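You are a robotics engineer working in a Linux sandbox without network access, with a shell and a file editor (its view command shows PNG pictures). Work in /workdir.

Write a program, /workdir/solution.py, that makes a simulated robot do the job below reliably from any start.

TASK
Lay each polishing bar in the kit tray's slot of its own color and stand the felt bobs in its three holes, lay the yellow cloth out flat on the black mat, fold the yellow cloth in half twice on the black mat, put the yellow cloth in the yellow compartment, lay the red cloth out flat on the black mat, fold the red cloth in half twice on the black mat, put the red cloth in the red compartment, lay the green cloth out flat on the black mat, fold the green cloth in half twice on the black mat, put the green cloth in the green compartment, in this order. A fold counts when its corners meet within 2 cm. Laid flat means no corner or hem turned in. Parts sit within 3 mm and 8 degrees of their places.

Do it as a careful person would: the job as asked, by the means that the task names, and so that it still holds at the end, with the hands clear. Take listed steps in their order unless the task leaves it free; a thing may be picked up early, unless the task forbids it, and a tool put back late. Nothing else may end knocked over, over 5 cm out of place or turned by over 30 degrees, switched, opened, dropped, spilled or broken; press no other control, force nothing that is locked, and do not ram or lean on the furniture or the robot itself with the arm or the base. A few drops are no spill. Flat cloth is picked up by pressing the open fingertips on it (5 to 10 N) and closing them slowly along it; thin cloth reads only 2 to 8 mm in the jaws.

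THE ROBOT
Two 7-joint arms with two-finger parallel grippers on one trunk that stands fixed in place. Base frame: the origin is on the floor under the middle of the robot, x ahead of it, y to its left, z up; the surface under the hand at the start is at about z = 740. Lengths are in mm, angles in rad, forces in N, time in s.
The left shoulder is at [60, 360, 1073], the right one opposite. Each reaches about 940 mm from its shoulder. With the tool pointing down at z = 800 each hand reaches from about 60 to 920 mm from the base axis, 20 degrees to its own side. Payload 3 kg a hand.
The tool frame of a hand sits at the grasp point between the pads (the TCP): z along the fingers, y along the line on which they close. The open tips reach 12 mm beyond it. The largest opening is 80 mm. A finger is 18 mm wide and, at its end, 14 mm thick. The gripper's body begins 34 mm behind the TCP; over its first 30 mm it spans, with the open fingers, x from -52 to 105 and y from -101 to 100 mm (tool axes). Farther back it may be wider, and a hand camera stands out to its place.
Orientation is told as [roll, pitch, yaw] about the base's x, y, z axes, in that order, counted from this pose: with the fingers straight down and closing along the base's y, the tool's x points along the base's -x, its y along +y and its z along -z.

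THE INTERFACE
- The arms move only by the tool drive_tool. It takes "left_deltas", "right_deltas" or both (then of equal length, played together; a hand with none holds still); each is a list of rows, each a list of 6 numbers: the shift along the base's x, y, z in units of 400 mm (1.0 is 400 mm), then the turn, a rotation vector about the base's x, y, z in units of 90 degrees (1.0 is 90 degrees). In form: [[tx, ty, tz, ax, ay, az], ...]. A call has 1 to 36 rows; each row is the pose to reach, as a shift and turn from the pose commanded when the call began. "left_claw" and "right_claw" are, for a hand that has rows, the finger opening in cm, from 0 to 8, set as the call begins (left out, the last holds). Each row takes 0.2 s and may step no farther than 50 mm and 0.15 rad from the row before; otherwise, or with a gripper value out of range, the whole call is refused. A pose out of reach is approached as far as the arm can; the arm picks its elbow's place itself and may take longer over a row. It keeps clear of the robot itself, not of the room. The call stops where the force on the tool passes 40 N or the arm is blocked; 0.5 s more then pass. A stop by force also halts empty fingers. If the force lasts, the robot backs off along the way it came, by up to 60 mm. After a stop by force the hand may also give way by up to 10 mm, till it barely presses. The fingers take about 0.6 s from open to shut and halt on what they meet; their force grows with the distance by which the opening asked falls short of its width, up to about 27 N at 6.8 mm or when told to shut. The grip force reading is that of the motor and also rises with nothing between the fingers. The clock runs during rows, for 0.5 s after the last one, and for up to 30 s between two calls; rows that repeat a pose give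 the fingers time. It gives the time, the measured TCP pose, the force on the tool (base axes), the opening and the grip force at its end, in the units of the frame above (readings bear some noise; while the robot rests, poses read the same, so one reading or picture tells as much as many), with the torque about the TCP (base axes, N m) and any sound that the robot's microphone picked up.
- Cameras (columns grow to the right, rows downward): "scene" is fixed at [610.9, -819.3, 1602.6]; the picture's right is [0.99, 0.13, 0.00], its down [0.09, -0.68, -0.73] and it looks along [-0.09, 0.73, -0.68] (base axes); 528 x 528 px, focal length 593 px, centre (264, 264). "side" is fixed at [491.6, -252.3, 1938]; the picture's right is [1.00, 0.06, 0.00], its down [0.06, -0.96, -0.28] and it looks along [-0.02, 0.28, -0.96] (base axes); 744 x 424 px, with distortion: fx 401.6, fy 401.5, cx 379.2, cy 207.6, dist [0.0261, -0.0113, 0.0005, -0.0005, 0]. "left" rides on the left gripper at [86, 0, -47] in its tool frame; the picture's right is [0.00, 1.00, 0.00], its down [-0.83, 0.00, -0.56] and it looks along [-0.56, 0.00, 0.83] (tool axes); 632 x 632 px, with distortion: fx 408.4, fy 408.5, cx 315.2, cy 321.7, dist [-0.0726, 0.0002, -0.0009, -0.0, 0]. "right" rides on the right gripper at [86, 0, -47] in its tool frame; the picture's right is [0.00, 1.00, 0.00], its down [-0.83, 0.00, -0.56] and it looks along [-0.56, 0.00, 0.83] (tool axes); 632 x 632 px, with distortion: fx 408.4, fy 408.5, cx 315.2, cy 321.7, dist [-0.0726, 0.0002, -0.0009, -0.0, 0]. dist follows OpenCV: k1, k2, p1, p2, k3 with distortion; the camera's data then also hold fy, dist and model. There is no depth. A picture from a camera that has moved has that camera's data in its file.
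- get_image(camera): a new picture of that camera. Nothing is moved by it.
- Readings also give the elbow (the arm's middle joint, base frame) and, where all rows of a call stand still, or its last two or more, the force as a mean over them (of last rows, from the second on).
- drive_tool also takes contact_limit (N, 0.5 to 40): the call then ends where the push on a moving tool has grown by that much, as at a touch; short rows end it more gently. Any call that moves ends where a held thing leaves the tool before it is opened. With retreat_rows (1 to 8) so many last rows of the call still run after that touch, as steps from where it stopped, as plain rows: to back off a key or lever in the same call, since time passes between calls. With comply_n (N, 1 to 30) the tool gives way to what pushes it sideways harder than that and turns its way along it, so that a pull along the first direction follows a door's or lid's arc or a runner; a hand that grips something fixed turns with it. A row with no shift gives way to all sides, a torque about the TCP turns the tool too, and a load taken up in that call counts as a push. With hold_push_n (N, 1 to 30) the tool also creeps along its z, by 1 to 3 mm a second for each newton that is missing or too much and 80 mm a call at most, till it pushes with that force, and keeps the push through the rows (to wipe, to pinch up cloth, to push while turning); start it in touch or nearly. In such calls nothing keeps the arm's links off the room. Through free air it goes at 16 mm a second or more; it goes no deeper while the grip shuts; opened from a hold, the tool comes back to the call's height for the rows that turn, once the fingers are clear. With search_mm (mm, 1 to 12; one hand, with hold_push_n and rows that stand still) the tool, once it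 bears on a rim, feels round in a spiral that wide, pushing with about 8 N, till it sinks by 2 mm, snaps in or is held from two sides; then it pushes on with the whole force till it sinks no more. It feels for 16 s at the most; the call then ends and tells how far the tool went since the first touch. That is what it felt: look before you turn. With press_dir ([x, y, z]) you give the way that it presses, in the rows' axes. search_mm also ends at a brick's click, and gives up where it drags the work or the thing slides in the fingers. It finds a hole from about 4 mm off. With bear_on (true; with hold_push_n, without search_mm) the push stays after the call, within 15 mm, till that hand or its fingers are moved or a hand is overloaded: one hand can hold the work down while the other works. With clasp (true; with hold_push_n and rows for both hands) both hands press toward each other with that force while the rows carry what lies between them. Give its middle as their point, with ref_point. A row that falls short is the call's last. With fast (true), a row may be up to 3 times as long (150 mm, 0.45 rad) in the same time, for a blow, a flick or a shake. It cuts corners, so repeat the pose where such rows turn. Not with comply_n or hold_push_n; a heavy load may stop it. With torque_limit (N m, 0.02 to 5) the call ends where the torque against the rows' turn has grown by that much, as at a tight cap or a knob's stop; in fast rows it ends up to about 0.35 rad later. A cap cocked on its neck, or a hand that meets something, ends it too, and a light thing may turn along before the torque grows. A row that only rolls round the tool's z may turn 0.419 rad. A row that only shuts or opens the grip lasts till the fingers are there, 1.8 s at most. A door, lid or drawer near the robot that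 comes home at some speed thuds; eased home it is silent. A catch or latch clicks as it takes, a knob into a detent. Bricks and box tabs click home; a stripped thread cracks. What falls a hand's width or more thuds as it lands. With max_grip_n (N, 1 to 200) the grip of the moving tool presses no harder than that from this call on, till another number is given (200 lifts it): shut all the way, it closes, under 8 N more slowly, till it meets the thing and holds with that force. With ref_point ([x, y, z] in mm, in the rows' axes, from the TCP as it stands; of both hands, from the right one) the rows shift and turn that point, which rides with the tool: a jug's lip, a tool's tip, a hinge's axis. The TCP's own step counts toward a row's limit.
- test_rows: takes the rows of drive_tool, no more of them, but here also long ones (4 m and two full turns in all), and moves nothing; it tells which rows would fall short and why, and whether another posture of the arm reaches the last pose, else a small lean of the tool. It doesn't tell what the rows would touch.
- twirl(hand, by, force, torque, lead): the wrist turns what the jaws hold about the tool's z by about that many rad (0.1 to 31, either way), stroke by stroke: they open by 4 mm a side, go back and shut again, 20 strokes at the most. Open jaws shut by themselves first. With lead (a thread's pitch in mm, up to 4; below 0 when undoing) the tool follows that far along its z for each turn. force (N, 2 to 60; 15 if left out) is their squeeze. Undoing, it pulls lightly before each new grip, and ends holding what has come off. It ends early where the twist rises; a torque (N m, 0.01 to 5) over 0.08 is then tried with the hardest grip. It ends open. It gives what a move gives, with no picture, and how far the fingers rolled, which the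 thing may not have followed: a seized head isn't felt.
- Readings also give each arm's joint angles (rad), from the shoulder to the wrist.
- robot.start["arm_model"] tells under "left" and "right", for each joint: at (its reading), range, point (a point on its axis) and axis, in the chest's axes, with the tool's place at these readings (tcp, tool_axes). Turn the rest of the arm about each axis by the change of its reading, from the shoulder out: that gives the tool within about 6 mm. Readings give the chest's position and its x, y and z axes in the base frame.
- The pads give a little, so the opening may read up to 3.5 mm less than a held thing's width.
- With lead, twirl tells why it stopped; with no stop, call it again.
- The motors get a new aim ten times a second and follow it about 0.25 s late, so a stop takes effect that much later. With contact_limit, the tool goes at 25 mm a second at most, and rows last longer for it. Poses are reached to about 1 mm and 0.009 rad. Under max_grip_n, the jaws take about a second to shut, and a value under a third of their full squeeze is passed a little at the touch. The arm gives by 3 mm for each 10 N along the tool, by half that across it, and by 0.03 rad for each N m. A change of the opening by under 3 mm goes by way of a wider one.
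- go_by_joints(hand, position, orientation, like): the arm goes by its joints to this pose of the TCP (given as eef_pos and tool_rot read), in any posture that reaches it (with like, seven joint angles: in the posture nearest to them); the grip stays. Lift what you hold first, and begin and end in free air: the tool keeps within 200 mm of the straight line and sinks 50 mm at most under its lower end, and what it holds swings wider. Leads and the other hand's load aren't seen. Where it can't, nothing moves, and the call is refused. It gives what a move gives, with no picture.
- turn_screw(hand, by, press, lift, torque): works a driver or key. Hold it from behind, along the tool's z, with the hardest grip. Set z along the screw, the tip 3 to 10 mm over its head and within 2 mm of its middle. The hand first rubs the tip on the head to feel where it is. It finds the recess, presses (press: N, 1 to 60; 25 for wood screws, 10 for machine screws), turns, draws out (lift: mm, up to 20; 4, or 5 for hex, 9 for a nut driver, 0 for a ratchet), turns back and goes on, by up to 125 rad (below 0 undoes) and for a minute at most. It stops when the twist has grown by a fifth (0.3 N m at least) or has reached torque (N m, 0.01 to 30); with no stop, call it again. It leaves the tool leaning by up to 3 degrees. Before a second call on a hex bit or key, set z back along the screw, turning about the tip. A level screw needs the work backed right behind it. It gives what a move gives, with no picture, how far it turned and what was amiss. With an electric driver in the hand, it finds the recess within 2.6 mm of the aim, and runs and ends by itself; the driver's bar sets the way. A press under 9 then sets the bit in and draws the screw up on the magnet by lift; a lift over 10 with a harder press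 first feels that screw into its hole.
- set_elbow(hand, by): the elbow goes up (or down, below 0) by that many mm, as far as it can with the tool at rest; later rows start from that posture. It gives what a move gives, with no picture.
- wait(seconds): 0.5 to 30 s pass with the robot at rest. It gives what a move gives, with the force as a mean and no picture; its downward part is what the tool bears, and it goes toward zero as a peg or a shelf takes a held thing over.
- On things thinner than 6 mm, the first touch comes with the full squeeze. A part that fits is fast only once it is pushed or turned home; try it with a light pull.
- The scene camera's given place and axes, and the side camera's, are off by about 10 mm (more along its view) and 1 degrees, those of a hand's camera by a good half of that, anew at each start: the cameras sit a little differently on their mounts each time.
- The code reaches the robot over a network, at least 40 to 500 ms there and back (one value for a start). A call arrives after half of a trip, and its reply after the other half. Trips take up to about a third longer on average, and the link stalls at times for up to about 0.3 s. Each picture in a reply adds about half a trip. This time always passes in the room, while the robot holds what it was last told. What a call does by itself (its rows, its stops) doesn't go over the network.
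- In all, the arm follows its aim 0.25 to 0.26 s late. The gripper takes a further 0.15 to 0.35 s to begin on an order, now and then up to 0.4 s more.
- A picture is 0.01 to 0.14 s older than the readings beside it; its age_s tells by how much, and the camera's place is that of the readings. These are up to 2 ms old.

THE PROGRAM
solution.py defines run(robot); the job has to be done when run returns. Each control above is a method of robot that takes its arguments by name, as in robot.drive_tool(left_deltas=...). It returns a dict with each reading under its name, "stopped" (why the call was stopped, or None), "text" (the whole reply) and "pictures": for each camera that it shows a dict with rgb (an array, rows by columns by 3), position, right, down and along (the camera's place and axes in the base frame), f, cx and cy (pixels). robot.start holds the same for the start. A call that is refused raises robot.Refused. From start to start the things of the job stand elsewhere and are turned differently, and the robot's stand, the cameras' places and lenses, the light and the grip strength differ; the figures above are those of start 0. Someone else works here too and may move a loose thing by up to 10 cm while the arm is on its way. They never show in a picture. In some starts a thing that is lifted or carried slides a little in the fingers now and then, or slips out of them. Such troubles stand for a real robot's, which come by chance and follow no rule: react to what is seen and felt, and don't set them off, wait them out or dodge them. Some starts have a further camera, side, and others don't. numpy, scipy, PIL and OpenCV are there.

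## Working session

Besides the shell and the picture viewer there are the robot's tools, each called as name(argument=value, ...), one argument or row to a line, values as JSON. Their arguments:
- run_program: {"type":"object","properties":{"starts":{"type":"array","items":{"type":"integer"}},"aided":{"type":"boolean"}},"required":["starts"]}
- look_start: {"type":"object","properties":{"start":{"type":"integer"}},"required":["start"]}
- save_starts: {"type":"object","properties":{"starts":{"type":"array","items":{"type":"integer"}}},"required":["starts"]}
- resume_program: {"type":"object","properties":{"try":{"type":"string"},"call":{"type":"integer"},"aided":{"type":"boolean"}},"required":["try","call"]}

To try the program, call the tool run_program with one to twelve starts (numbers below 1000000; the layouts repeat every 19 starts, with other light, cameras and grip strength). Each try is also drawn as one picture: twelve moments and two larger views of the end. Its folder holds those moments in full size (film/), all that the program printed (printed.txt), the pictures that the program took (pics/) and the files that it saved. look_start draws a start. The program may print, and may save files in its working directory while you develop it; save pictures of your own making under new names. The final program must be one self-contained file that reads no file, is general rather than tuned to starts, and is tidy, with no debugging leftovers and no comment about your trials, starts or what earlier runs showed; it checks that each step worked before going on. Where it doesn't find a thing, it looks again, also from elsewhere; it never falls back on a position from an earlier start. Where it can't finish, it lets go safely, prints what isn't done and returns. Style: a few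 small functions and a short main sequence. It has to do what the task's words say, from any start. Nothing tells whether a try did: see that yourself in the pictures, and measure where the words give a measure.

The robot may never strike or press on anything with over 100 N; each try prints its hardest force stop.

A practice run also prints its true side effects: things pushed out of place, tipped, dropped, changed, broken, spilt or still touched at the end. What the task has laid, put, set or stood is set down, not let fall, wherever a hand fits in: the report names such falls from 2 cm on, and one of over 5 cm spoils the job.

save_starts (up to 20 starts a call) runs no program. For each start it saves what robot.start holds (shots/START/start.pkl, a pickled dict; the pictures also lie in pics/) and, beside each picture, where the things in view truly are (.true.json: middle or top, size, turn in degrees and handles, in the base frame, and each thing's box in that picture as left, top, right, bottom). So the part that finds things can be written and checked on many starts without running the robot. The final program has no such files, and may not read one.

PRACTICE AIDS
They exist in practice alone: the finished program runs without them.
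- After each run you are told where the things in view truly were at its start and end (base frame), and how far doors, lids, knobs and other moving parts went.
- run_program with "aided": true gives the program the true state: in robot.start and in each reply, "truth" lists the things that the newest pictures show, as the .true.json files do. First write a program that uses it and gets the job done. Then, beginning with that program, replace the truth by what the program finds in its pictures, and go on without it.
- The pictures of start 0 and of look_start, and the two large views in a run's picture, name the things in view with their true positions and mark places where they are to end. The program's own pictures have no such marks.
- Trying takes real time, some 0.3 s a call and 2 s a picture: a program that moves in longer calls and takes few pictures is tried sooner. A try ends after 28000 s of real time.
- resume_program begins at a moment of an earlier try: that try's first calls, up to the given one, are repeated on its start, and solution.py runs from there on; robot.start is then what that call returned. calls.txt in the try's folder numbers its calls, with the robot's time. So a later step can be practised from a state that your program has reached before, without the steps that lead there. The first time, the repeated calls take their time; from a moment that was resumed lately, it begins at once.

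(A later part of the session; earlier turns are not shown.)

```bash
cd /workdir && cat src/b_mat.py src/c_parts.py
```

```text
# ---------------------------------------------------------------- the mat and the cameras

MAT, MAT_THICK = 300.0, 3.0
EDGE_BLUR = 0.8  # a dark thing looks smaller than it is, and so this much farther away
CALIBRATION_VIEWS = ((0.0, 0.3, 400), (1.3, -0.05, 400), (2.3, 0.25, 370), (3.2, 0.6, 340))  # yaw, pitch, distance


def rest_pose(hand):
    return vec(430, SIDE[hand] * 430, 1060), outward(hand)


def rough_mat(picture, z):
    """Middle and bearing of the dark square of the mat's size, or None."""
    plan = Plan(picture, at(picture.eye + picture.axes[:, 2] * (picture.eye[2] - z), z), 450, 2.0)
    grey = cv2.GaussianBlur(plan.rgb.max(axis=2), (0, 0), 1)
    for level in np.percentile(grey[plan.seen], [20, 30, 40, 15, 50, 10]):
        for part in patches(opened(plan.seen & (grey < 1.25 * level), 11), 0.75 * (MAT / 2) ** 2):
            middle, length, width, yaw = box_round(plan.place(outline(part)))
            if max(abs(length - MAT), abs(width - MAT)) < 20:
                return middle, wrap(yaw, PI / 2)
    return None


def mat_edge(picture, middle, bearing_out):
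    """Two pixels on the side of the mat that faces that way, or None."""
    out, along = heading(bearing_out), heading(bearing_out + PI / 2)
    across, places = np.arange(-40, 40, 0.25), np.linspace(-0.42, 0.42, 41) * MAT
    points = middle + np.outer(places, along)[:, None] + np.outer(across + MAT / 2, out)
    grey = np.mean([picture.sample(points + along * shift).mean(axis=2) for shift in (-2, 0, 2)], axis=0)
    light = gaussian_filter1d(grey, 4, axis=1) > 1.25 * np.median(grey[:, :40], axis=1, keepdims=True)
    slope, columns = gaussian_filter1d(grey, 3, axis=1, order=1) ** 3, np.arange(len(across))
    best = (slope * (np.abs(columns - light.argmax(axis=1)[:, None]) < 10)).argmax(axis=1)
    weight = np.maximum(slope, 1e-9) * (np.abs(columns - best[:, None]) <= 6)
    edge = weight @ across / weight.sum(axis=1)
    rise, offset = siegelslopes(edge, places)
    good = light.any(axis=1) & (np.abs(edge - offset - rise * places) < 0.4)
    if good.sum() < 18:
        return None
    ends = places[good][[0, -1]]
    line = np.polyval(np.polyfit(places[good], edge[good], 1), ends)
    return picture.project(middle + np.outer(ends, along) + np.outer(line + MAT / 2, out))


def fit_mounts(pictures, middle, yaw):
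    """Each camera's offset on its mount and the mat's pose that agree with all pictures."""
    spread, shake = np.repeat([5, 0.01], 3), 0.001
    views = [(index, picture) for index, hand in enumerate(HANDS) for picture in pictures[hand]]
    edges = [[mat_edge(picture, middle, yaw + side * PI / 2) for side in range(4)] for _, picture in views]

    def misfit(x):
        mounts, shakes, errors = x[4:16].reshape(2, 6) * spread, x[16:].reshape(-1, 3) * shake, []
        for (index, picture), own, sides in zip(views, shakes, edges):
            picture.remount(mounts[index] + np.r_[0, 0, 0, own])
            for side, pixels in enumerate(sides):
                out = heading(x[3] / 100 + side * PI / 2)
                foot_shows = (picture.eye - middle) @ out > MAT / 2
                if pixels is not None:
                    errors.extend((picture.on_plane(pixels, x[2] - MAT_THICK * foot_shows) - x[:3]) @ out - MAT / 2)
        return np.r_[errors, 0.15 * x[4:]]

    first = np.r_[middle, yaw * 100, np.zeros(12 + 3 * len(views))]
    fit = least_squares(misfit, least_squares(misfit, first).x, loss="soft_l1", f_scale=0.4)
    errors = np.abs(fit.fun[:4 - len(first)])
    if len(errors) < 6 * len(views) or np.median(errors) > 0.4:
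        raise Trouble("the cameras do not agree on the mat")
    return dict(zip(HANDS, fit.x[4:16].reshape(2, 6) * spread)), fit.x[:3], fit.x[3] / 100


def find_mat(rig):
    for y in (180, 330, 30):
        rig.go("left", *rig.viewpoint("left", vec(480, y, 743), 480, tool(0, 0.45)), jaws=80, rest=1)
        found = rough_mat(rig.look("left"), 743)
        if found:
            return found
    raise Trouble("the mat is not in sight")


def calibrate(rig):
    """Find the mat, and from several views of it where the cameras sit and how they tint."""
    rig.move({hand: [(at(rig.tcp(hand), 1060), None), rest_pose(hand)] for hand in HANDS}, jaws=80)
    middle, yaw = find_mat(rig)
    pictures = {hand: [] for hand in HANDS}
    for hand in HANDS:
        for turn, pitch, distance in CALIBRATION_VIEWS:
            rig.go(hand, *rig.viewpoint(hand, middle, distance, tool(-SIDE[hand] * turn, pitch)), rest=2)
            pictures[hand].append(rig.look(hand))
        rig.go(hand, *rest_pose(hand))
        tint = np.median([np.median(Plan(p, middle, 100, 4.0).rgb, axis=(0, 1)) for p in pictures[hand]], axis=0)
        rig.gains[hand] = tint.mean() / tint
    rig.mount, middle, _ = fit_mounts(pictures, middle, yaw)
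    return middle + EDGE_BLUR * UP


# ---------------------------------------------------------------- getting about

REST_JOINTS = vec(-0.1, -0.5, 0, 2.6, 0, 1.1, -1.7)
SURVEY = ((0, 0, 380, 0), (-110, 0, 380, 2.9), (0, 0, 480, 0), (-60, 170, 450, 0), (-60, -170, 450, 0),
          (-200, 0, 450, 0), (-200, 250, 450, 0), (-100, -400, 450, 0))  # dx, dy, distance, yaw


def overreach(hand, point):
    """How far beyond the easy reach of an upright tool a point on the table lies."""
    return np.linalg.norm(point[..., :2] - vec(60, SIDE[hand] * 360), axis=-1) - 780


def park(rig, hand):
    """Send a hand to its rest and untwist its arm."""
    point, axes = rest_pose(hand)
    if norm(rig.tcp(hand) - point) > 10:
        rig.move({hand: [(at(rig.tcp(hand), max(rig.tcp(hand)[2], 900)), None), (point, axes)]})
    if np.abs(rig.state[hand + "_joint angles"] - REST_JOINTS).max() > 0.7:
        try:
            rig.state = rig.robot.go_by_joints(hand=hand, position=point.tolist(),
                                               orientation=[0, 0, -SIDE[hand] * PI / 2], like=REST_JOINTS.tolist())
        except rig.robot.Refused:
            print(f"the {hand} arm stays as it is bent")


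def travel(rig, hand, point, axes, clear=890, **options):
    """Go there by way of a height that clears everything on the table, turning the way that the wrist can."""
    here, way = rig.tcp(hand), []
    if norm((point - here)[:2]) > 30:
        way = [(at(end, clear), turned) for end, turned in ((here, None), (point, axes)) if end[2] < clear]
    if np.ptp([wrap(bearing(-a[:, 0]), about=-SIDE[hand] * PI / 2) for a in (rig.axes(hand), axes)]) > 2.8:
        way.insert(int(here[2] < clear), (at((here + point) / 2, max(clear, (here[2] + point[2]) / 2)), outward(hand)))
    rig.move({hand: way + [(point, axes)]}, **options)


def lift(rig, hands, height):
    """Raise the hands, also where leaving the surface jolts them."""
    goals = {hand: [(rig.tcp(hand) + height * UP, None)] for hand in hands}
    for _ in range(3):
        if not rig.follow(goals, step=20):
            return


def feel_down(rig, hand, point, axes, force=3):
    """Lower the hand toward point until it touches something; gives the height reached."""
    rig.follow({hand: [(point, axes)]}, contact_limit=force, step=5)
    return rig.tcp(hand)[2]


def survey(rig, hand, near, find, what):
    """Look for something from one place after another; find takes the picture and the point looked at."""
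    park(rig, OTHER[hand])
    for dx, dy, distance, yaw in SURVEY:
        target = near + vec(dx, dy, 0)
        axes = tool(-SIDE[hand] * yaw, np.interp(target[0], [520, 720], [0.45, 0.1]))
        travel(rig, hand, *rig.viewpoint(hand, target, distance, axes), rest=1)
        found = find(rig.look(hand), target)
        if found:
            return found
    raise Trouble(f"{what} is not in sight")


# ---------------------------------------------------------------- bars and bobs

# face: length, width and slack of the top as seen; levels: its likely heights; grip: the TCP's depth below it
Kind = namedtuple("Kind", "hand face levels width height grip sink")
BAR = Kind("left", (89, 27, 5), (24, 52), 28.0, 24.0, -1.5, 11.0)
BOB = Kind("right", (16.5, 16, 3.2), (58, 82), 18.0, 52.0, 14.0, 20.0)
FALLEN_BOB = BOB._replace(face=(21, 13.5, 5), levels=(16, 44))
BAR_COLOURS = ("blue", "brown", "white")
TRAY_HEIGHT, TRAY_FLOOR = 34.0, 6.0
SLOT_PITCH, MARK_TO_SLOT, CELL = 52.0, 63.0, 166.0
CELLS = {"yellow": (-1, 0), "red": (-1, -1), "green": (0, -1)}  # counted from the cell with the slots


class Tray:
    """The kit tray, known from the coloured mark before each slot in a picture."""

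    def __init__(self, picture, marks):
        self.picture, self.marks = picture, marks
        self.yaw = wrap(box_round(np.array(list(marks.values())))[3] + PI / 2, PI)
        ahead, across, row = heading(self.yaw), heading(self.yaw + PI / 2), np.mean(list(marks.values()), axis=0)
        self.insert = row + MARK_TO_SLOT * ahead
        self.seats = {colour: self.insert + across * SLOT_PITCH * round((mark - row) @ across / SLOT_PITCH)
                      for colour, mark in marks.items()}
        self.seats.update({hole: self.insert + MARK_TO_SLOT * ahead + across * SLOT_PITCH * (hole - 1) for hole in range(3)})
        self.floors = {colour: self.insert + CELL * (i * ahead + j * across) + (TRAY_FLOOR - TRAY_HEIGHT) * UP
                       for colour, (i, j) in CELLS.items()}

    def offset(self, point):
        return (point - self.insert) @ spin(UP * self.yaw)

    def covers(self, point):
        return max(abs(self.offset(point)[:2] + CELL / 2)) < CELL + 5

    def filled(self, kind, seat):
        """Whether the picture shows a part's top where that of a seated one belongs."""
        top = self.seats[seat] + (kind.height - kind.sink) * UP
        found = faces(Plan(self.picture, top, 70, 0.6), seat if kind is BAR else "white", *kind.face)
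        log('  FILLED', seat, *[middle - top for middle, _ in found])
        return any(norm(middle - top) < 2.9 for middle, _ in found)


def see_tray(picture, near):
    plan = Plan(picture, near, 200, 0.6)
    for marks in product(*([middle for middle, _ in faces(plan, colour, 25, 21, 3.5)] for colour in BAR_COLOURS)):
        gaps = sorted(norm(a - b) for a, b in combinations(marks, 2))
        if np.allclose(gaps, vec(1, 1, 2) * SLOT_PITCH, atol=2.5):
            return Tray(picture, dict(zip(BAR_COLOURS, marks)))
    return None


def find_tray(rig, hand, mat):
    rig.tray = survey(rig, hand, mat + vec(110, -250, TRAY_HEIGHT - MAT_THICK), see_tray, "the tray")
    return rig.tray


def locate(rig, kinds, colour, near, wanted, what):
    """Kind, top and bearing of the wanted parts, placed in space by two pictures; near is a point on the table."""
    hand = kinds[0].hand

    def find(first, target):
        rig.go(hand, rig.tcp(hand) - vec(0, SIDE[hand] * 130, 0), rest=1)
        second, found = rig.look(hand), []
        for kind, level in ((kind, level) for kind in kinds for level in kind.levels):
            tops = (faces(Plan(p, at(target, near[2] + level), 250, 0.8), colour, *kind.face) for p in (first, second))
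            for (a, yaw), (b, other_yaw) in product(*tops):
                top, miss = meeting([first.eye, second.eye], [unit(a - first.eye), unit(b - second.eye)])
                if abs(top[2] - a[2]) < 7 and level == kind.levels[0]:
                    top = (a + b) / 2
                if miss < 2.5 and abs(top[2] - a[2]) < 16 and wanted(kind, top):
                    log('  SEEN', what, kind.face[0], top, a, b, miss)
                    found.append((kind, top, (yaw + wrap(other_yaw, PI, yaw)) / 2))
        return found

    return survey(rig, hand, near + vec(0, SIDE[hand] * 65, kinds[0].levels[0]), find, what)


def grasp(rig, hand, point, yaw, opening, shortfall=5):
    """Lower the open fingers to point and shut them if they get there, leaning no more than the reach asks for."""
    axes = tool(yaw, -np.clip(overreach(hand, point) / 170, 0, 0.4) * np.sign(np.cos(yaw)))
    travel(rig, hand, point + 36 * UP, axes, point[2] + 80, jaws=opening, rest=2)
    reached = feel_down(rig, hand, point, axes, 5) < point[2] + shortfall
    if reached:
        rig.go(hand, rig.tcp(hand) + UP * bool(rig.state["stopped"]), jaws=0)
    if not reached or rig.width(hand) < 3:
        release(rig, hand, opening)
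    return reached and rig.width(hand) < opening - 2


def release(rig, hand, opening):
    rig.stay([hand], jaws=opening)
    lift(rig, [hand], 70)


def set_down(rig, hand, point, axes, opening):
    """Carry what the hand holds to where the TCP is about at point, and let go when it touches."""
    travel(rig, hand, point + 24 * UP, axes, step=35, rest=2)
    feel_down(rig, hand, point - 10 * UP, axes, 4)
    release(rig, hand, opening)


def lower_into(rig, kind, place, axes):
    """Lower the held part, whose foot is about at the rim when the TCP is at place, and feel it in to its full depth."""
    hand, beside = kind.hand, place + 140 / kind.width * axes[:, 1]
    for spiral in (4, 7, 12):
        rig.move({hand: [(at(rig.tcp(hand), max(rig.tcp(hand)[2], place[2] + 22)), None), (beside + 22 * UP, axes)]},
                 step=25, rest=1)
        rim = feel_down(rig, hand, beside - 12 * UP, axes, 2.5)
        if rig.width(hand) < kind.width - 6:
            raise Trouble("the part slipped out of the fingers")
        rig.move({hand: [(at(beside, rim + 4), axes), (at(place, rim + 4), axes)]}, step=5, rest=1)
        peek(rig, 'HELD')
        if feel_down(rig, hand, at(place, rim - kind.sink - 6), axes) > rim - kind.sink + 2:
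            log('  sunk', rim - place[2], rim - rig.tcp(hand)[2])
            rig.stay([hand], 2, hold_push_n=10, search_mm=spiral, press_dir=[0, 0, -1])
        log('  DEPTH', spiral, rim - place[2], at(place, rim) - rig.tcp(hand))
        if rig.tcp(hand)[2] < rim - kind.sink + 2:
            return
    raise Trouble("the part does not go in")


def seat_part(rig, mat, tray, kind, top, yaw, seat):
    """Take the held part, whose top and bearing are these, to its seat; one that does not go in is set on the mat."""
    hand, first_axes = kind.hand, rig.axes(kind.hand)
    grip = (rig.tcp(hand) - top) @ spin(UP * yaw) + kind.height * UP
    try:
        lift(rig, [hand], kind.sink + 40)
        over = tray.insert + vec(-8, 0, grip[2] + 42)
        rig.go(hand, over, spin(UP * (tray.yaw - yaw)) @ first_axes, step=35, ease=True, rest=1)
        tray = see_tray(rig.look(hand), tray.insert) or find_tray(rig, hand, mat)
        place, axes = tray.seats[seat] + spin(UP * tray.yaw) @ grip, spin(UP * (tray.yaw - yaw)) @ first_axes
        rig.go(hand, place + 42 * UP, axes, step=35)
        lower_into(rig, kind, place, axes)
    except Trouble:
        if rig.width(hand) > kind.width - 6:
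            set_down(rig, hand, mat + vec(80, 0, grip[2]), spin(-UP * yaw) @ first_axes, kind.width + 9)
        raise
    release(rig, hand, kind.width + 8)
    peek(rig, 'RESULT')
    if not find_tray(rig, hand, mat).filled(kind, seat):
        raise Trouble("the part is not in its place")


def roll_over(rig, mat, yaw):
    """Set the bar, held on its side, on the mat and roll it onto its broad face with a fingertip."""
    top = mat + vec(80, 0, BAR.width)
    set_down(rig, "left", top + 3 * UP, tool(), BAR.width + 9)
    rig.go("left", top + vec(0, 10, TIP + 6), tool(), jaws=0, rest=1)
    rig.stay(["left"], 3, hold_push_n=4)
    rig.follow({"left": [(rig.tcp("left") + vec(0, 30, 0), None)]}, step=3, hold_push_n=4)
    lift(rig, ["left"], 60)


def lay_bar(rig, mat, colour):
    tray = find_tray(rig, "left", mat)

    def no_slot_floor(_, top):
        return top[2] > tray.insert[2] or max(abs(tray.offset(top)[:2])) > CELL / 2

    _, top, yaw = locate(rig, [BAR], colour, mat + vec(220, -90, -MAT_THICK), no_slot_floor, f"the {colour} bar")[0]
    if not grasp(rig, "left", top - BAR.grip * UP, wrap(yaw, PI), BAR.width + 9):
        raise Trouble("the fingers missed the bar")
    if rig.width("left") < BAR.width - 3:
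        roll_over(rig, mat, yaw)
        raise Trouble("the bar lay on its side")
    seat_part(rig, mat, tray, BAR, top, wrap(yaw, PI), colour)


def take_standing(rig, mat, top, others):
    """Grip a standing bob with the fingers clear of its neighbours and the hand clear of the wall; gives the yaw."""
    def room(yaw):
        fingers = [top + side * 20 * heading(yaw + PI / 2) for side in (1, -1)]
        return min([28] + [norm(finger - other) for finger in fingers for other in others]) - abs(yaw)

    yaws = [yaw for yaw in (0.35, -0.35, 0.7, -0.7) if top[0] + 52 * np.cos(yaw) + 101 * abs(np.sin(yaw)) < mat[0] + 410]
    yaw = max([0.0] + yaws, key=room)
    if not grasp(rig, "right", top - BOB.grip * UP, yaw, BOB.width + 8):
        raise Trouble("the fingers missed the bob")
    return yaw


def fetch_fallen(rig, mat, top, yaw):
    """Lay a fallen bob on the mat, held across its head, across its shank or end to end, wherever the fingers fit."""
    for along, turn, opening in ((0, 0, 28), (25, 0, 20), (-25, 0, 20), (14, PI / 2, 66), (-14, PI / 2, 66)):
        if grasp(rig, "right", top + along * heading(yaw) - 9 * UP, wrap(yaw + turn, PI, 0.45), opening, 14):
            log('  FALLEN', along, turn, rig.width('right'))
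            return set_down(rig, "right", mat + TIP * UP, tool(turn), opening)
    raise Trouble("the fingers missed the fallen bob")


def lying_bob(rig, mat):
    """Middle, length and head's direction of the bob on the mat; one that stands on its head is tipped over first."""
    for _ in range(3):
        travel(rig, "left", *rig.viewpoint("left", mat, 280, outward("left", 0, 0.55)), jaws=80, rest=1)
        plan = Plan(rig.look("left"), mat + BOB.width / 2 * UP, 125, 0.5)
        grey = cv2.GaussianBlur(plan.rgb.mean(axis=2), (0, 0), 1.5)
        for part in patches(grey > 1.6 * np.median(grey), 600)[:1]:
            middle, length, _, yaw = box_round(plan.place(outline(part)))
            heavy = plan.place(np.argwhere(part).mean(axis=0)[::-1]) - middle
            log('  LYING', middle, length, yaw, heavy)
            if abs(length - BOB.height) < 8:
                return middle, length, heading(yaw) * np.sign(heavy @ heading(yaw))
            shank = at(middle, mat[2] + TIP + 34)
            travel(rig, "left", shank + vec(0, 30, 0), outward("left"), jaws=0, rest=1)
            rig.go("left", shank - vec(0, 20, 0), step=5)
    raise Trouble("no bob lies on the mat")


def set_upright(rig, mat):
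    """Take the bob that lies on the mat by its shank and pass it to the right hand upright; gives its top."""
    park(rig, "right")
    middle, length, head = lying_bob(rig, mat)
    if not grasp(rig, "left", middle - 18 * head, wrap(bearing(head), about=-1.1), 24, 9):
        raise Trouble("the fingers missed the bob on the mat")
    top = (middle + (length / 2 - 1) * head - rig.tcp("left")) @ rig.axes("left")
    lift(rig, ["left"], 120)
    rig.move({"left": [(mat + 170 * UP, outward("left")), (mat + 200 * UP, outward("left", 0, -PI / 2))]}, rest=2)
    top = rig.tcp("left") + rig.axes("left") @ (top * vec(1, 0, 1))
    rig.move({"right": [(top + vec(0, -120, 90), outward("right")), (top + 40 * UP, None)]}, jaws=36, rest=2)
    peek(rig, 'PASS')
    feel_down(rig, "right", top - BOB.grip * UP, None, 5)
    rig.stay(["right"], jaws=0)
    rig.stay(["left"], jaws=30)
    rig.go("left", rig.tcp("left") + vec(0, 120, 0))
    park(rig, "left")
    return top


def stand_bob(rig, mat, hole):
    tray, table = find_tray(rig, "right", mat), mat[2] - MAT_THICK
    placed = [tray.seats[other] for other in range(3) if tray.filled(BOB, other)]
    if any(seat is tray.seats[hole] for seat in placed):
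        return

    def loose(kind, top):
        upright = top[2] > table + (76 if tray.covers(top) else 48)
        return upright == (kind is BOB) and all(norm((top - p)[:2]) > 13 for p in placed + [tray.marks["white"]])

    bobs = locate(rig, [BOB, FALLEN_BOB], "white", at(mat + vec(270, -240, 0), table), loose, "a felt bob")
    kind, top, yaw = min(bobs, key=lambda bob: (bob[0] is BOB, bob[1][0]))
    if kind is BOB:
        yaw = take_standing(rig, mat, top, [other for _, other, _ in bobs if other is not top])
    else:
        fetch_fallen(rig, mat, top, yaw)
        top, yaw = set_upright(rig, mat), PI / 2
    seat_part(rig, mat, tray, BOB, top, yaw, hole)
```

```bash
cd /workdir && cat src/d_spread.py
```

```text
# ---------------------------------------------------------------- seeing cloth

CLOTH, LAYER = 243.0, 1.4


class Cloth:
    """A cloth's outline as seen from above."""

    def __init__(self, plan, mask):
        self.plan, self.mask = plan, mask
        self.share = mask.sum() * (plan.cell / CLOTH) ** 2
        self.edge = gaussian_filter1d(plan.place(outline(mask)), 1.0, axis=0, mode="wrap")
        self.middle = plan.place(np.argwhere(mask).mean(axis=0)[::-1])

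    def foothold(self, hand, yaws, merit):
        """The place of highest merit where both open fingers stand on the cloth, and the tool's yaw."""
        depth = cv2.distanceTransform(self.mask.astype(np.uint8), cv2.DIST_L2, 5)
        cells = np.argwhere(self.mask)[::5]
        points, options = self.plan.place(cells[:, ::-1]), []
        worth = merit(points) - 3 * np.maximum(overreach(hand, points) + 30, 0)
        for yaw in yaws:
            reach = heading(yaw + PI / 2)[:2] * (PINCH / 2 + 7)
            footing = np.min([map_coordinates(depth, (cells + k * reach).T, order=0) for k in (-1, 0, 1)], axis=0)
            score = worth + 10 * np.minimum(footing - 8, 0)
            options.append((score.max(), points[score.argmax()], yaw))
        return max(options, key=lambda option: option[0])[1:]

    def yaw(self, about):
        return wrap(box_round(self.edge)[3], PI / 2, about)

    def corners(self, ahead):
        """The two corners on the side that faces ahead: the one to the left of that way, and the other."""
        return [self.edge[np.argmax(self.edge @ (ahead + side * np.cross(UP, ahead)))] for side in (1, -1)]

    def quadrangle(self, about):
        """Where the straight lines along the four sides cross, and how far the outline strays from them."""
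        lines = []
        for side in range(4):
            out = heading(self.yaw(about) + side * PI / 2)
            a, b = self.corners(out)
            lines.append(self.rim((a + b) / 2, out, 0.38 * norm(a - b)))
        corners = np.array([at(np.linalg.solve([m[:2], n[:2]], [m @ p, n @ q]), p[2])
                            for (p, m), (q, n) in zip(lines, lines[1:] + lines[:1])])
        stray = np.abs(np.max([(self.edge - p) @ n for p, n in lines], axis=0)).max()
        return corners, max(stray, cdist(corners, self.edge).min(axis=1).max())

    def bluntness(self):
        """The greatest width of a corner just behind its tip."""
        widths = []
        for side in range(4):
            out = heading(self.yaw(0) + PI / 4 + side * PI / 2)
            reach = self.edge @ out
            widths.append(np.ptp(self.edge[reach > reach.max() - 4] @ np.cross(UP, out)))
        log('   blunt', np.array(widths))
        return max(widths)

    def fits(self, about, lengths, widths, slack):
        """Whether it is a neat rectangle whose sides along and across that bearing are within these limits."""
        try:
            corners, stray = self.quadrangle(about)
        except Trouble:
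            return False
        sides = np.linalg.norm(corners - np.roll(corners, -1, axis=0), axis=1)
        log('   QUAD', sides, 'diag', norm(corners[0] - corners[2]), norm(corners[1] - corners[3]), 'stray', float(stray))
        return stray < slack and all(low < side < high for side, (low, high) in zip(sides, (lengths, widths) * 2))

    def is_flat(self):
        return self.fits(0, (234, 255), (234, 255), 9) and self.bluntness() < 17.5

    def is_packet(self):
        """Whether it is as small and as square as a cloth folded twice, with no layer sticking out."""
        _, length, width, _ = box_round(self.edge)
        log('   PACKET %.3f' % self.share, length, width)
        return length < CLOTH / 2 + 26 and self.share > 0.21

    def lies_on(self, mat):
        return np.abs(self.edge - mat)[:, :2].max() < MAT / 2 + 6

    def rim(self, point, out, reach=30):
        """Where the outline that faces out passes point, and the way it faces there."""
        along = np.cross(UP, out)
        a, b = (self.edge - point) @ along, (self.edge - point) @ out
        near = (np.abs(a) < reach) & (np.abs(b) < 45)
        if near.sum() < reach:
            raise Trouble("the cloth's edge is not where it should be")
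        slope, offset = siegelslopes(b[near], a[near])
        return point + offset * out, unit(out - slope * along)


def see_cloth(picture, colour, near, reach=320):
    """The largest piece of this colour round near that is no mere marking, or None."""
    plan = Plan(picture, near, reach)
    mask = opened(~opened(~(coloured(plan.rgb, colour) > 0), 7), 3)
    parts = [part for part in patches(mask, 5000) if opened(part, 25).sum() > 4500]
    return Cloth(plan, parts[0]) if parts else None


def view_mat(rig, mat, colour, hand="right"):
    """The cloth on the mat as this hand sees it."""
    if hand == "right":
        park(rig, "left")
    if abs(rig.state[hand + "_joint angles"][2]) > 0.75:
        park(rig, hand)
    travel(rig, hand, *rig.viewpoint(hand, mat, 400, outward(hand, 0, 0.3)), jaws=80, rest=1)
    cloth = see_cloth(rig.look(hand), colour, mat + 2 * UP)
    if not cloth:
        raise Trouble("the cloth is not on the mat")
    log('CLOTH %.3f' % cloth.share, *box_round(cloth.edge))
    return cloth


# ---------------------------------------------------------------- handling cloth

PINCH = 48.0  # the jaws' opening before a pinch
TUCK, HIGH_TUCK = -0.06, (0.1, -0.22)  # these leans keep the right hand's camera above the bars, and above the bobs
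INSET = 14.0  # a hem is pinched this far from its ends
NEAREST = 262.0  # the arms get no hem nearer to the robot than this
SKEW = 0.06  # a cloth laid at this angle leaves room for both arms at its near and far hems


def pair(middle, yaw, span, lean=0.0):
    """Poses of the hands side by side, closing along yaw and leaning apart, both alike or each by its own angle."""
    return {hand: (middle + SIDE[hand] * span / 2 * heading(yaw + PI / 2), outward(hand, yaw, -angle))
            for hand, angle in zip(HANDS, np.broadcast_to(lean, 2))}


def stand(axes, opening):
    """How high the TCP is when the lowest edge of a finger touches a level."""
    return np.abs(axes[2]) @ vec(9, opening / 2 + 14, TIP)


def press(rig, hands, force):
    for _ in range(3):
        if not rig.stay(hands, 3, hold_push_n=force):
            return


def touch(rig, holds, surface, opening, force):
    """Set each hand's fingers down at its (point, axes) and press."""
    def above(height):
        return {hand: [(at(point, surface + stand(axes, opening) + height), axes)] for hand, (point, axes) in holds.items()}

    for hand, [(point, axes)] in sorted(above(11).items(), reverse=True):
        if norm(rig.tcp(hand) - point) > 65:
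            travel(rig, hand, point + 60 * UP, axes, point[2] + 60, jaws=opening)
        elif abs(rig.width(hand) - opening) > 20:
            rig.stay([hand], jaws=opening)
    rig.move(above(11), jaws=opening, rest=1)
    if any(norm(rig.tcp(hand) - point) > 8 for hand, [(point, _)] in above(11).items()):
        raise Trouble("the hands do not get to the cloth")
    rig.follow(above(4), step=5, rest=1)
    rig.follow(above(0.5), step=1.5)
    press(rig, holds, force)


def slide(rig, goals, force, step=5):
    """Push the pressing fingers to each hand's (point, axes), taking the cloth along."""
    for _ in range(5):
        ways = {hand: [(at(point, rig.tcp(hand)[2]), axes)] for hand, (point, axes) in goals.items()}
        if not rig.follow(ways, step=step, hold_push_n=force):
            return
        press(rig, goals, force)


def pinch(rig, holds, surface, force=7):
    """Press open fingers on the cloth at each hand's (point, axes), close them along it and raise them a little."""
    for opening in (PINCH, PINCH + 6, PINCH + 12):
        touch(rig, holds, surface, opening, force)
        for _ in range(3):
            if not rig.stay(holds, jaws=0, hold_push_n=force):
                break
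            press(rig, holds, force)
        widths = {hand: rig.width(hand) for hand in holds}
        lift(rig, holds, 10)
        log('PINCH', opening, [(h[0], widths[h], rig.width(h)) for h in holds])
        holds = {hand: pose for hand, pose in holds.items() if widths[hand] < 1.1 or rig.width(hand) < 0.7}
        if not holds:
            return
    raise Trouble("the fingers missed the cloth")


def let_go(rig, hands, sweep=np.zeros(3)):
    """Open the fingers, brush the pinched ridge over, and lift the hands."""
    rig.stay(hands, jaws=40)
    rig.move({hand: [(rig.tcp(hand) + sweep, None), (rig.tcp(hand) + 1.3 * sweep + 20 * UP, None),
                     (rig.tcp(hand) + 1.3 * sweep + 90 * UP, None)] for hand in hands}, step=20)


def held_span(rig):
    return norm((rig.tcp("left") - rig.tcp("right"))[:2])


def hang(rig, middle, yaw, span, lean=0.0):
    """Lift what both hands hold and carry it, turning as one, until it hangs from middle."""
    left, right = rig.tcp("left"), rig.tcp("right")
    first = np.r_[at((left + right) / 2, max(left[2], right[2], middle[2] - 60)), bearing(left - right) - PI / 2, held_span(rig)]
    stations = [pair(row[:3], *row[3:], lean)
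                for row in np.linspace(first, np.r_[middle, yaw, span], 2 + int(abs(yaw - first[3]) / 0.3))[1:]]
    rig.move({hand: [(at(rig.tcp(hand), first[2]), None)] + [poses[hand] for poses in stations] for hand in HANDS},
             step=35, ease=True, rest=2)
    if min(map(rig.width, HANDS)) < 0.6:
        raise Trouble("the cloth slipped out of the fingers")


def pull_taut(rig, most):
    """Draw the left hand away until the cloth between the hands is just tight; gives their distance."""
    line = unit(at(rig.tcp("left") - rig.tcp("right"), 0))
    rig.follow({"left": [(rig.tcp("left") + most * line, None)]}, step=2, contact_limit=3)
    return held_span(rig) - 3


def lay(rig, tail, yaw, forward, span, depth, lean=0.0, slack=0.0, lead=0.0, ending=((-18, 48), (14, 18))):
    """Let the cloth hang that deep between the hands and lay it from tail on, forward (1) or backward (-1) along yaw.

    Over the lead its lower end brushes the mat, so that all layers trail. The ending's stations give the hands' way
    from where the cloth would end, and their height. Gives the way it went.
    """
    ahead = forward * heading(yaw)
    hang(rig, tail - (15 + lead) * ahead + (depth + 75) * UP, yaw, span, lean)
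    if slack:
        span = pull_taut(rig, slack)
    way = [(-lead, depth + TIP + lead / 6), (lead, depth + TIP - lead / 3)] + [(depth + on, up) for on, up in ending]
    stations = [pair(tail + along * ahead + up * UP, yaw, span, lean) for along, up in way]
    rig.move({hand: [poses[hand] for poses in stations] for hand in HANDS}, step=20, ease=True)
    return ahead


# ---------------------------------------------------------------- spreading a cloth

HANG_AHEAD, HANG_HEIGHT = 495.0, 530.0  # there, before the robot and above the mat, both wrists turn freely


def watching(hand, apex, turn):
    """The pose from which a hand's camera looks level at a cloth that hangs from apex."""
    axes = outward(hand, -SIDE[hand] * turn, 0.6 - PI / 2)
    return apex - 300 * (unit(at(axes[:, 2], 0)) + UP), axes


def tip_rays(picture, colour, apex):
    """Rays to the three lowest tips in the outline of the cloth that hangs from apex."""
    parts = patches(opened(coloured(picture.rgb, colour) > 0, 3), 400)
    if not parts:
        raise Trouble("no cloth hangs from the hand")
    axis = picture.project(apex - np.outer(np.arange(40, 260, 20), UP))
    rays = picture.rays(min(map(outline, parts), key=lambda edge: cdist(axis, edge).min(axis=1).mean()))
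    facing = unit(at(apex - picture.eye, 0))
    drop = -rays[:, 2] * ((apex - picture.eye) @ facing) / (rays @ facing)
    rays, drop = np.roll(rays, -drop.argmin(), axis=0), gaussian_filter1d(np.roll(drop, -drop.argmin()), 2)
    return rays[sorted(find_peaks(drop, prominence=2)[0], key=lambda i: -drop[i])[:3]]


def lowest_tip(rig, holder, colour):
    """The lowest tip of the hanging cloth on which three pictures from the free hand agree."""
    free, apex, pictures = OTHER[holder], rig.tcp(holder), []
    for turn in (0.45, -0.3, 0.07):
        rig.go(free, *watching(free, apex, turn), jaws=80, rest=1)
        pictures.append(rig.look(free))
    eyes = [picture.eye for picture in pictures]
    tips = [meeting(eyes, rays) for rays in product(*(tip_rays(picture, colour, apex) for picture in pictures))]
    tips = [(point, miss) for point, miss in tips if norm((point - apex)[:2]) < 150 and norm(point - apex) < 370]
    if not tips:
        raise Trouble("the hanging cloth shows no tip")
    return min(tips, key=lambda tip: tip[0][2] + 6 * tip[1])[0]


def catch(rig, holder, colour):
    """Take the lowest tip of the hanging cloth with the free hand; gives the length between the hands."""
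    free, apex = OTHER[holder], rig.tcp(holder)
    aside, level = vec(0, SIDE[free], 0), outward(free, 0, -PI / 2)
    for turn in (0, 1.2, -0.9):
        if turn:
            rig.move({holder: [(apex, outward(holder, SIDE[holder] * turn))], free: [watching(free, apex, 0.45)]}, ease=True)
        goal = lowest_tip(rig, holder, colour) + 12 * UP
        log('TIP', goal - apex)
        rig.go(free, goal + 110 * aside, level, jaws=70, rest=1)
        rig.go(free, goal, step=35)
        rig.stay([free], jaws=0)
        if rig.width(free) > 0.6:
            return norm(goal - apex)
        rig.go(free, goal + 110 * aside, jaws=70)
    raise Trouble("the fingers missed the hanging cloth")


def hand_over(rig, holder, apex, length):
    """Bring the caught tip up to apex and let the holder go."""
    free, mirror, slack = OTHER[holder], vec(1, SIDE[holder], 1), np.clip(0.7 * length, 150, 200)
    rig.move({free: [(apex + mirror * vec(0, -90, -220), outward(free, 0, -0.8)),
                     (apex + mirror * vec(0, -20, -110), outward(free))],
              holder: [(apex + mirror * vec(0, slack - 120, -80), outward(holder)),
                       (apex + mirror * vec(0, slack - 20, -150), outward(holder, 0, -0.7))]}, ease=True)
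    rig.stay([holder], jaws=70)
    rig.move({free: [(apex, outward(free))], holder: [watching(holder, apex, 0.45)]}, ease=True)
    if norm(rig.tcp(free) - apex) > 30:
        raise Trouble("the arm does not get the cloth up")


def pick_cloth(rig, mat, colour):
    """Find the cloth and pinch it near its rim, or, if it is on the tray, clear of the walls; gives the hand."""
    def find(picture, near):
        return see_cloth(picture, colour, near)

    cloth = survey(rig, "left", mat + vec(90, 200, 10), find, "the cloth")
    if rig.tray.covers(cloth.middle):
        hand, surface, floors = "right", rig.tray.insert[2], list(rig.tray.floors.values())
        cloth = survey(rig, hand, cloth.middle, find, "the cloth")
        point, yaw = cloth.foothold(hand, [PI / 2], lambda points: -cdist(points, floors).min(axis=1))
    else:
        hand, surface = "left", mat[2]
        point, yaw = cloth.foothold(hand, np.linspace(-1.2, 0.9, 8), lambda points: cdist(points, [cloth.middle])[:, 0])
    pinch(rig, {hand: (point, tool(yaw))}, surface)
    return hand


def take_diagonal(rig, mat, colour, holder):
    """Pass the cloth from hand to hand until they hold opposite corners; gives the distance between these."""
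    apex, free = vec(HANG_AHEAD, mat[1] - 30, mat[2] + HANG_HEIGHT), OTHER[holder]
    rig.move({holder: [(at(rig.tcp(holder), mat[2] + 340), None), (apex, outward(holder))],
              free: [watching(free, apex, 0.45)]}, ease=True)
    length = catch(rig, holder, colour)
    for _ in range(4):
        hand_over(rig, holder, apex, length)
        holder = OTHER[holder]
        length = catch(rig, holder, colour)
        log('LEN', length)
        if length > 258:
            break
    return length + 15


def lay_triangle(rig, mat, colour, holder):
    """Lay the cloth doubled along its diagonal, the right hand keeping its corner; gives it as it lies."""
    for _ in range(3):
        span = take_diagonal(rig, mat, colour, holder)
        middle, holder = vec(max(mat[0] + 100, 578), mat[1] + span / 2 - 125, mat[2]), "right"
        rig.move({hand: [pose] for hand, pose in pair(middle + 330 * UP, 0, span).items()}, ease=True)
        let_go(rig, ["left"], 20 * lay(rig, middle - vec(12, 0, 0), 0, -1, span, 178))
        cloth = view_mat(rig, mat, colour, "left")
        if cloth.share > 0.42:
            return cloth
    raise Trouble("the cloth stays rolled up")


def open_up(rig, mat, cloth):
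    """Take the upper tip of the triangle with the left hand and lay the cloth as a square."""
    held = at(rig.tcp("right"), mat[2] + 2)
    tip = max(cloth.edge, key=lambda p: p[0] - 0.5 * abs(norm(p - held) - 235))
    hem = unit(held - tip)
    inward = np.cross(UP, hem) * np.sign(np.cross(UP, hem) @ (cloth.middle - tip))
    pinch(rig, {"left": (tip + 36 * inward + 20 * hem, outward("left", wrap(bearing(inward), PI)))}, mat[2])
    lay(rig, mat + vec(143, -10, 0), 0, -1, 208, 200, slack=30, ending=((0, 48), (18, 24)))
    let_go(rig, HANDS)


def hem_holds(ends, inside):
    """Poses of the hands at a hem's left and right ends, shifted that far ahead."""
    yaw = bearing(ends[0] - ends[1]) - PI / 2
    return pair(sum(ends) / 2 + inside * heading(yaw), yaw, norm(ends[0] - ends[1]) - 2 * INSET, TUCK)


def spot(mat, ahead=0.0):
    """A point on the line along which a cloth is laid out."""
    return mat + vec(0, -4, 0) + ahead * heading(SKEW)


def lay_anew(rig, mat, cloth):
    """Lift the cloth by its far hem and lay it down forward; this hem ends folded under."""
    tab, drag = 8, 50
    pinch(rig, hem_holds(cloth.corners(heading(cloth.yaw(0))), -tab - PINCH / 2), mat[2])
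    depth = CLOTH - tab - PINCH
    ahead = lay(rig, spot(mat, MAT / 2 - depth - drag), SKEW, 1, held_span(rig) - 4, depth, HIGH_TUCK, slack=24,
                ending=((drag - 32, 48), (drag, 19)))
    let_go(rig, HANDS, 22 * ahead)


def draw(rig, mat, cloth):
    """Press the near corners with shut fingers and draw them to the mat's near edge; this unrolls the far hem."""
    inside, force, reach = 18, 5, min(MAT / 2 - 7, mat[0] - NEAREST)
    touch(rig, hem_holds(cloth.corners(-heading(cloth.yaw(0)))[::-1], inside), mat[2], 4, force)
    slide(rig, pair(spot(mat, inside - reach), SKEW, held_span(rig) + 3, TUCK), force)
    lift(rig, HANDS, 40)


def lay_flat(rig, mat, colour):
    """Spread the cloth on the mat; gives it as it lies."""
    open_up(rig, mat, lay_triangle(rig, mat, colour, pick_cloth(rig, mat, colour)))
    cloth = view_mat(rig, mat, colour)
    for _ in range(2):
        if cloth.share < 0.55:
            break
        lay_anew(rig, mat, cloth)
        cloth = view_mat(rig, mat, colour)
        if cloth.share < 0.75:
            continue
        draw(rig, mat, cloth)
        cloth = view_mat(rig, mat, colour)
        log('   BL', cloth.bluntness(), np.abs(cloth.edge - mat)[:, :2].max())
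        if cloth.is_flat() and cloth.lies_on(mat):
            log('FLAT!')
            return cloth
    raise Trouble("the cloth does not lie flat")
```

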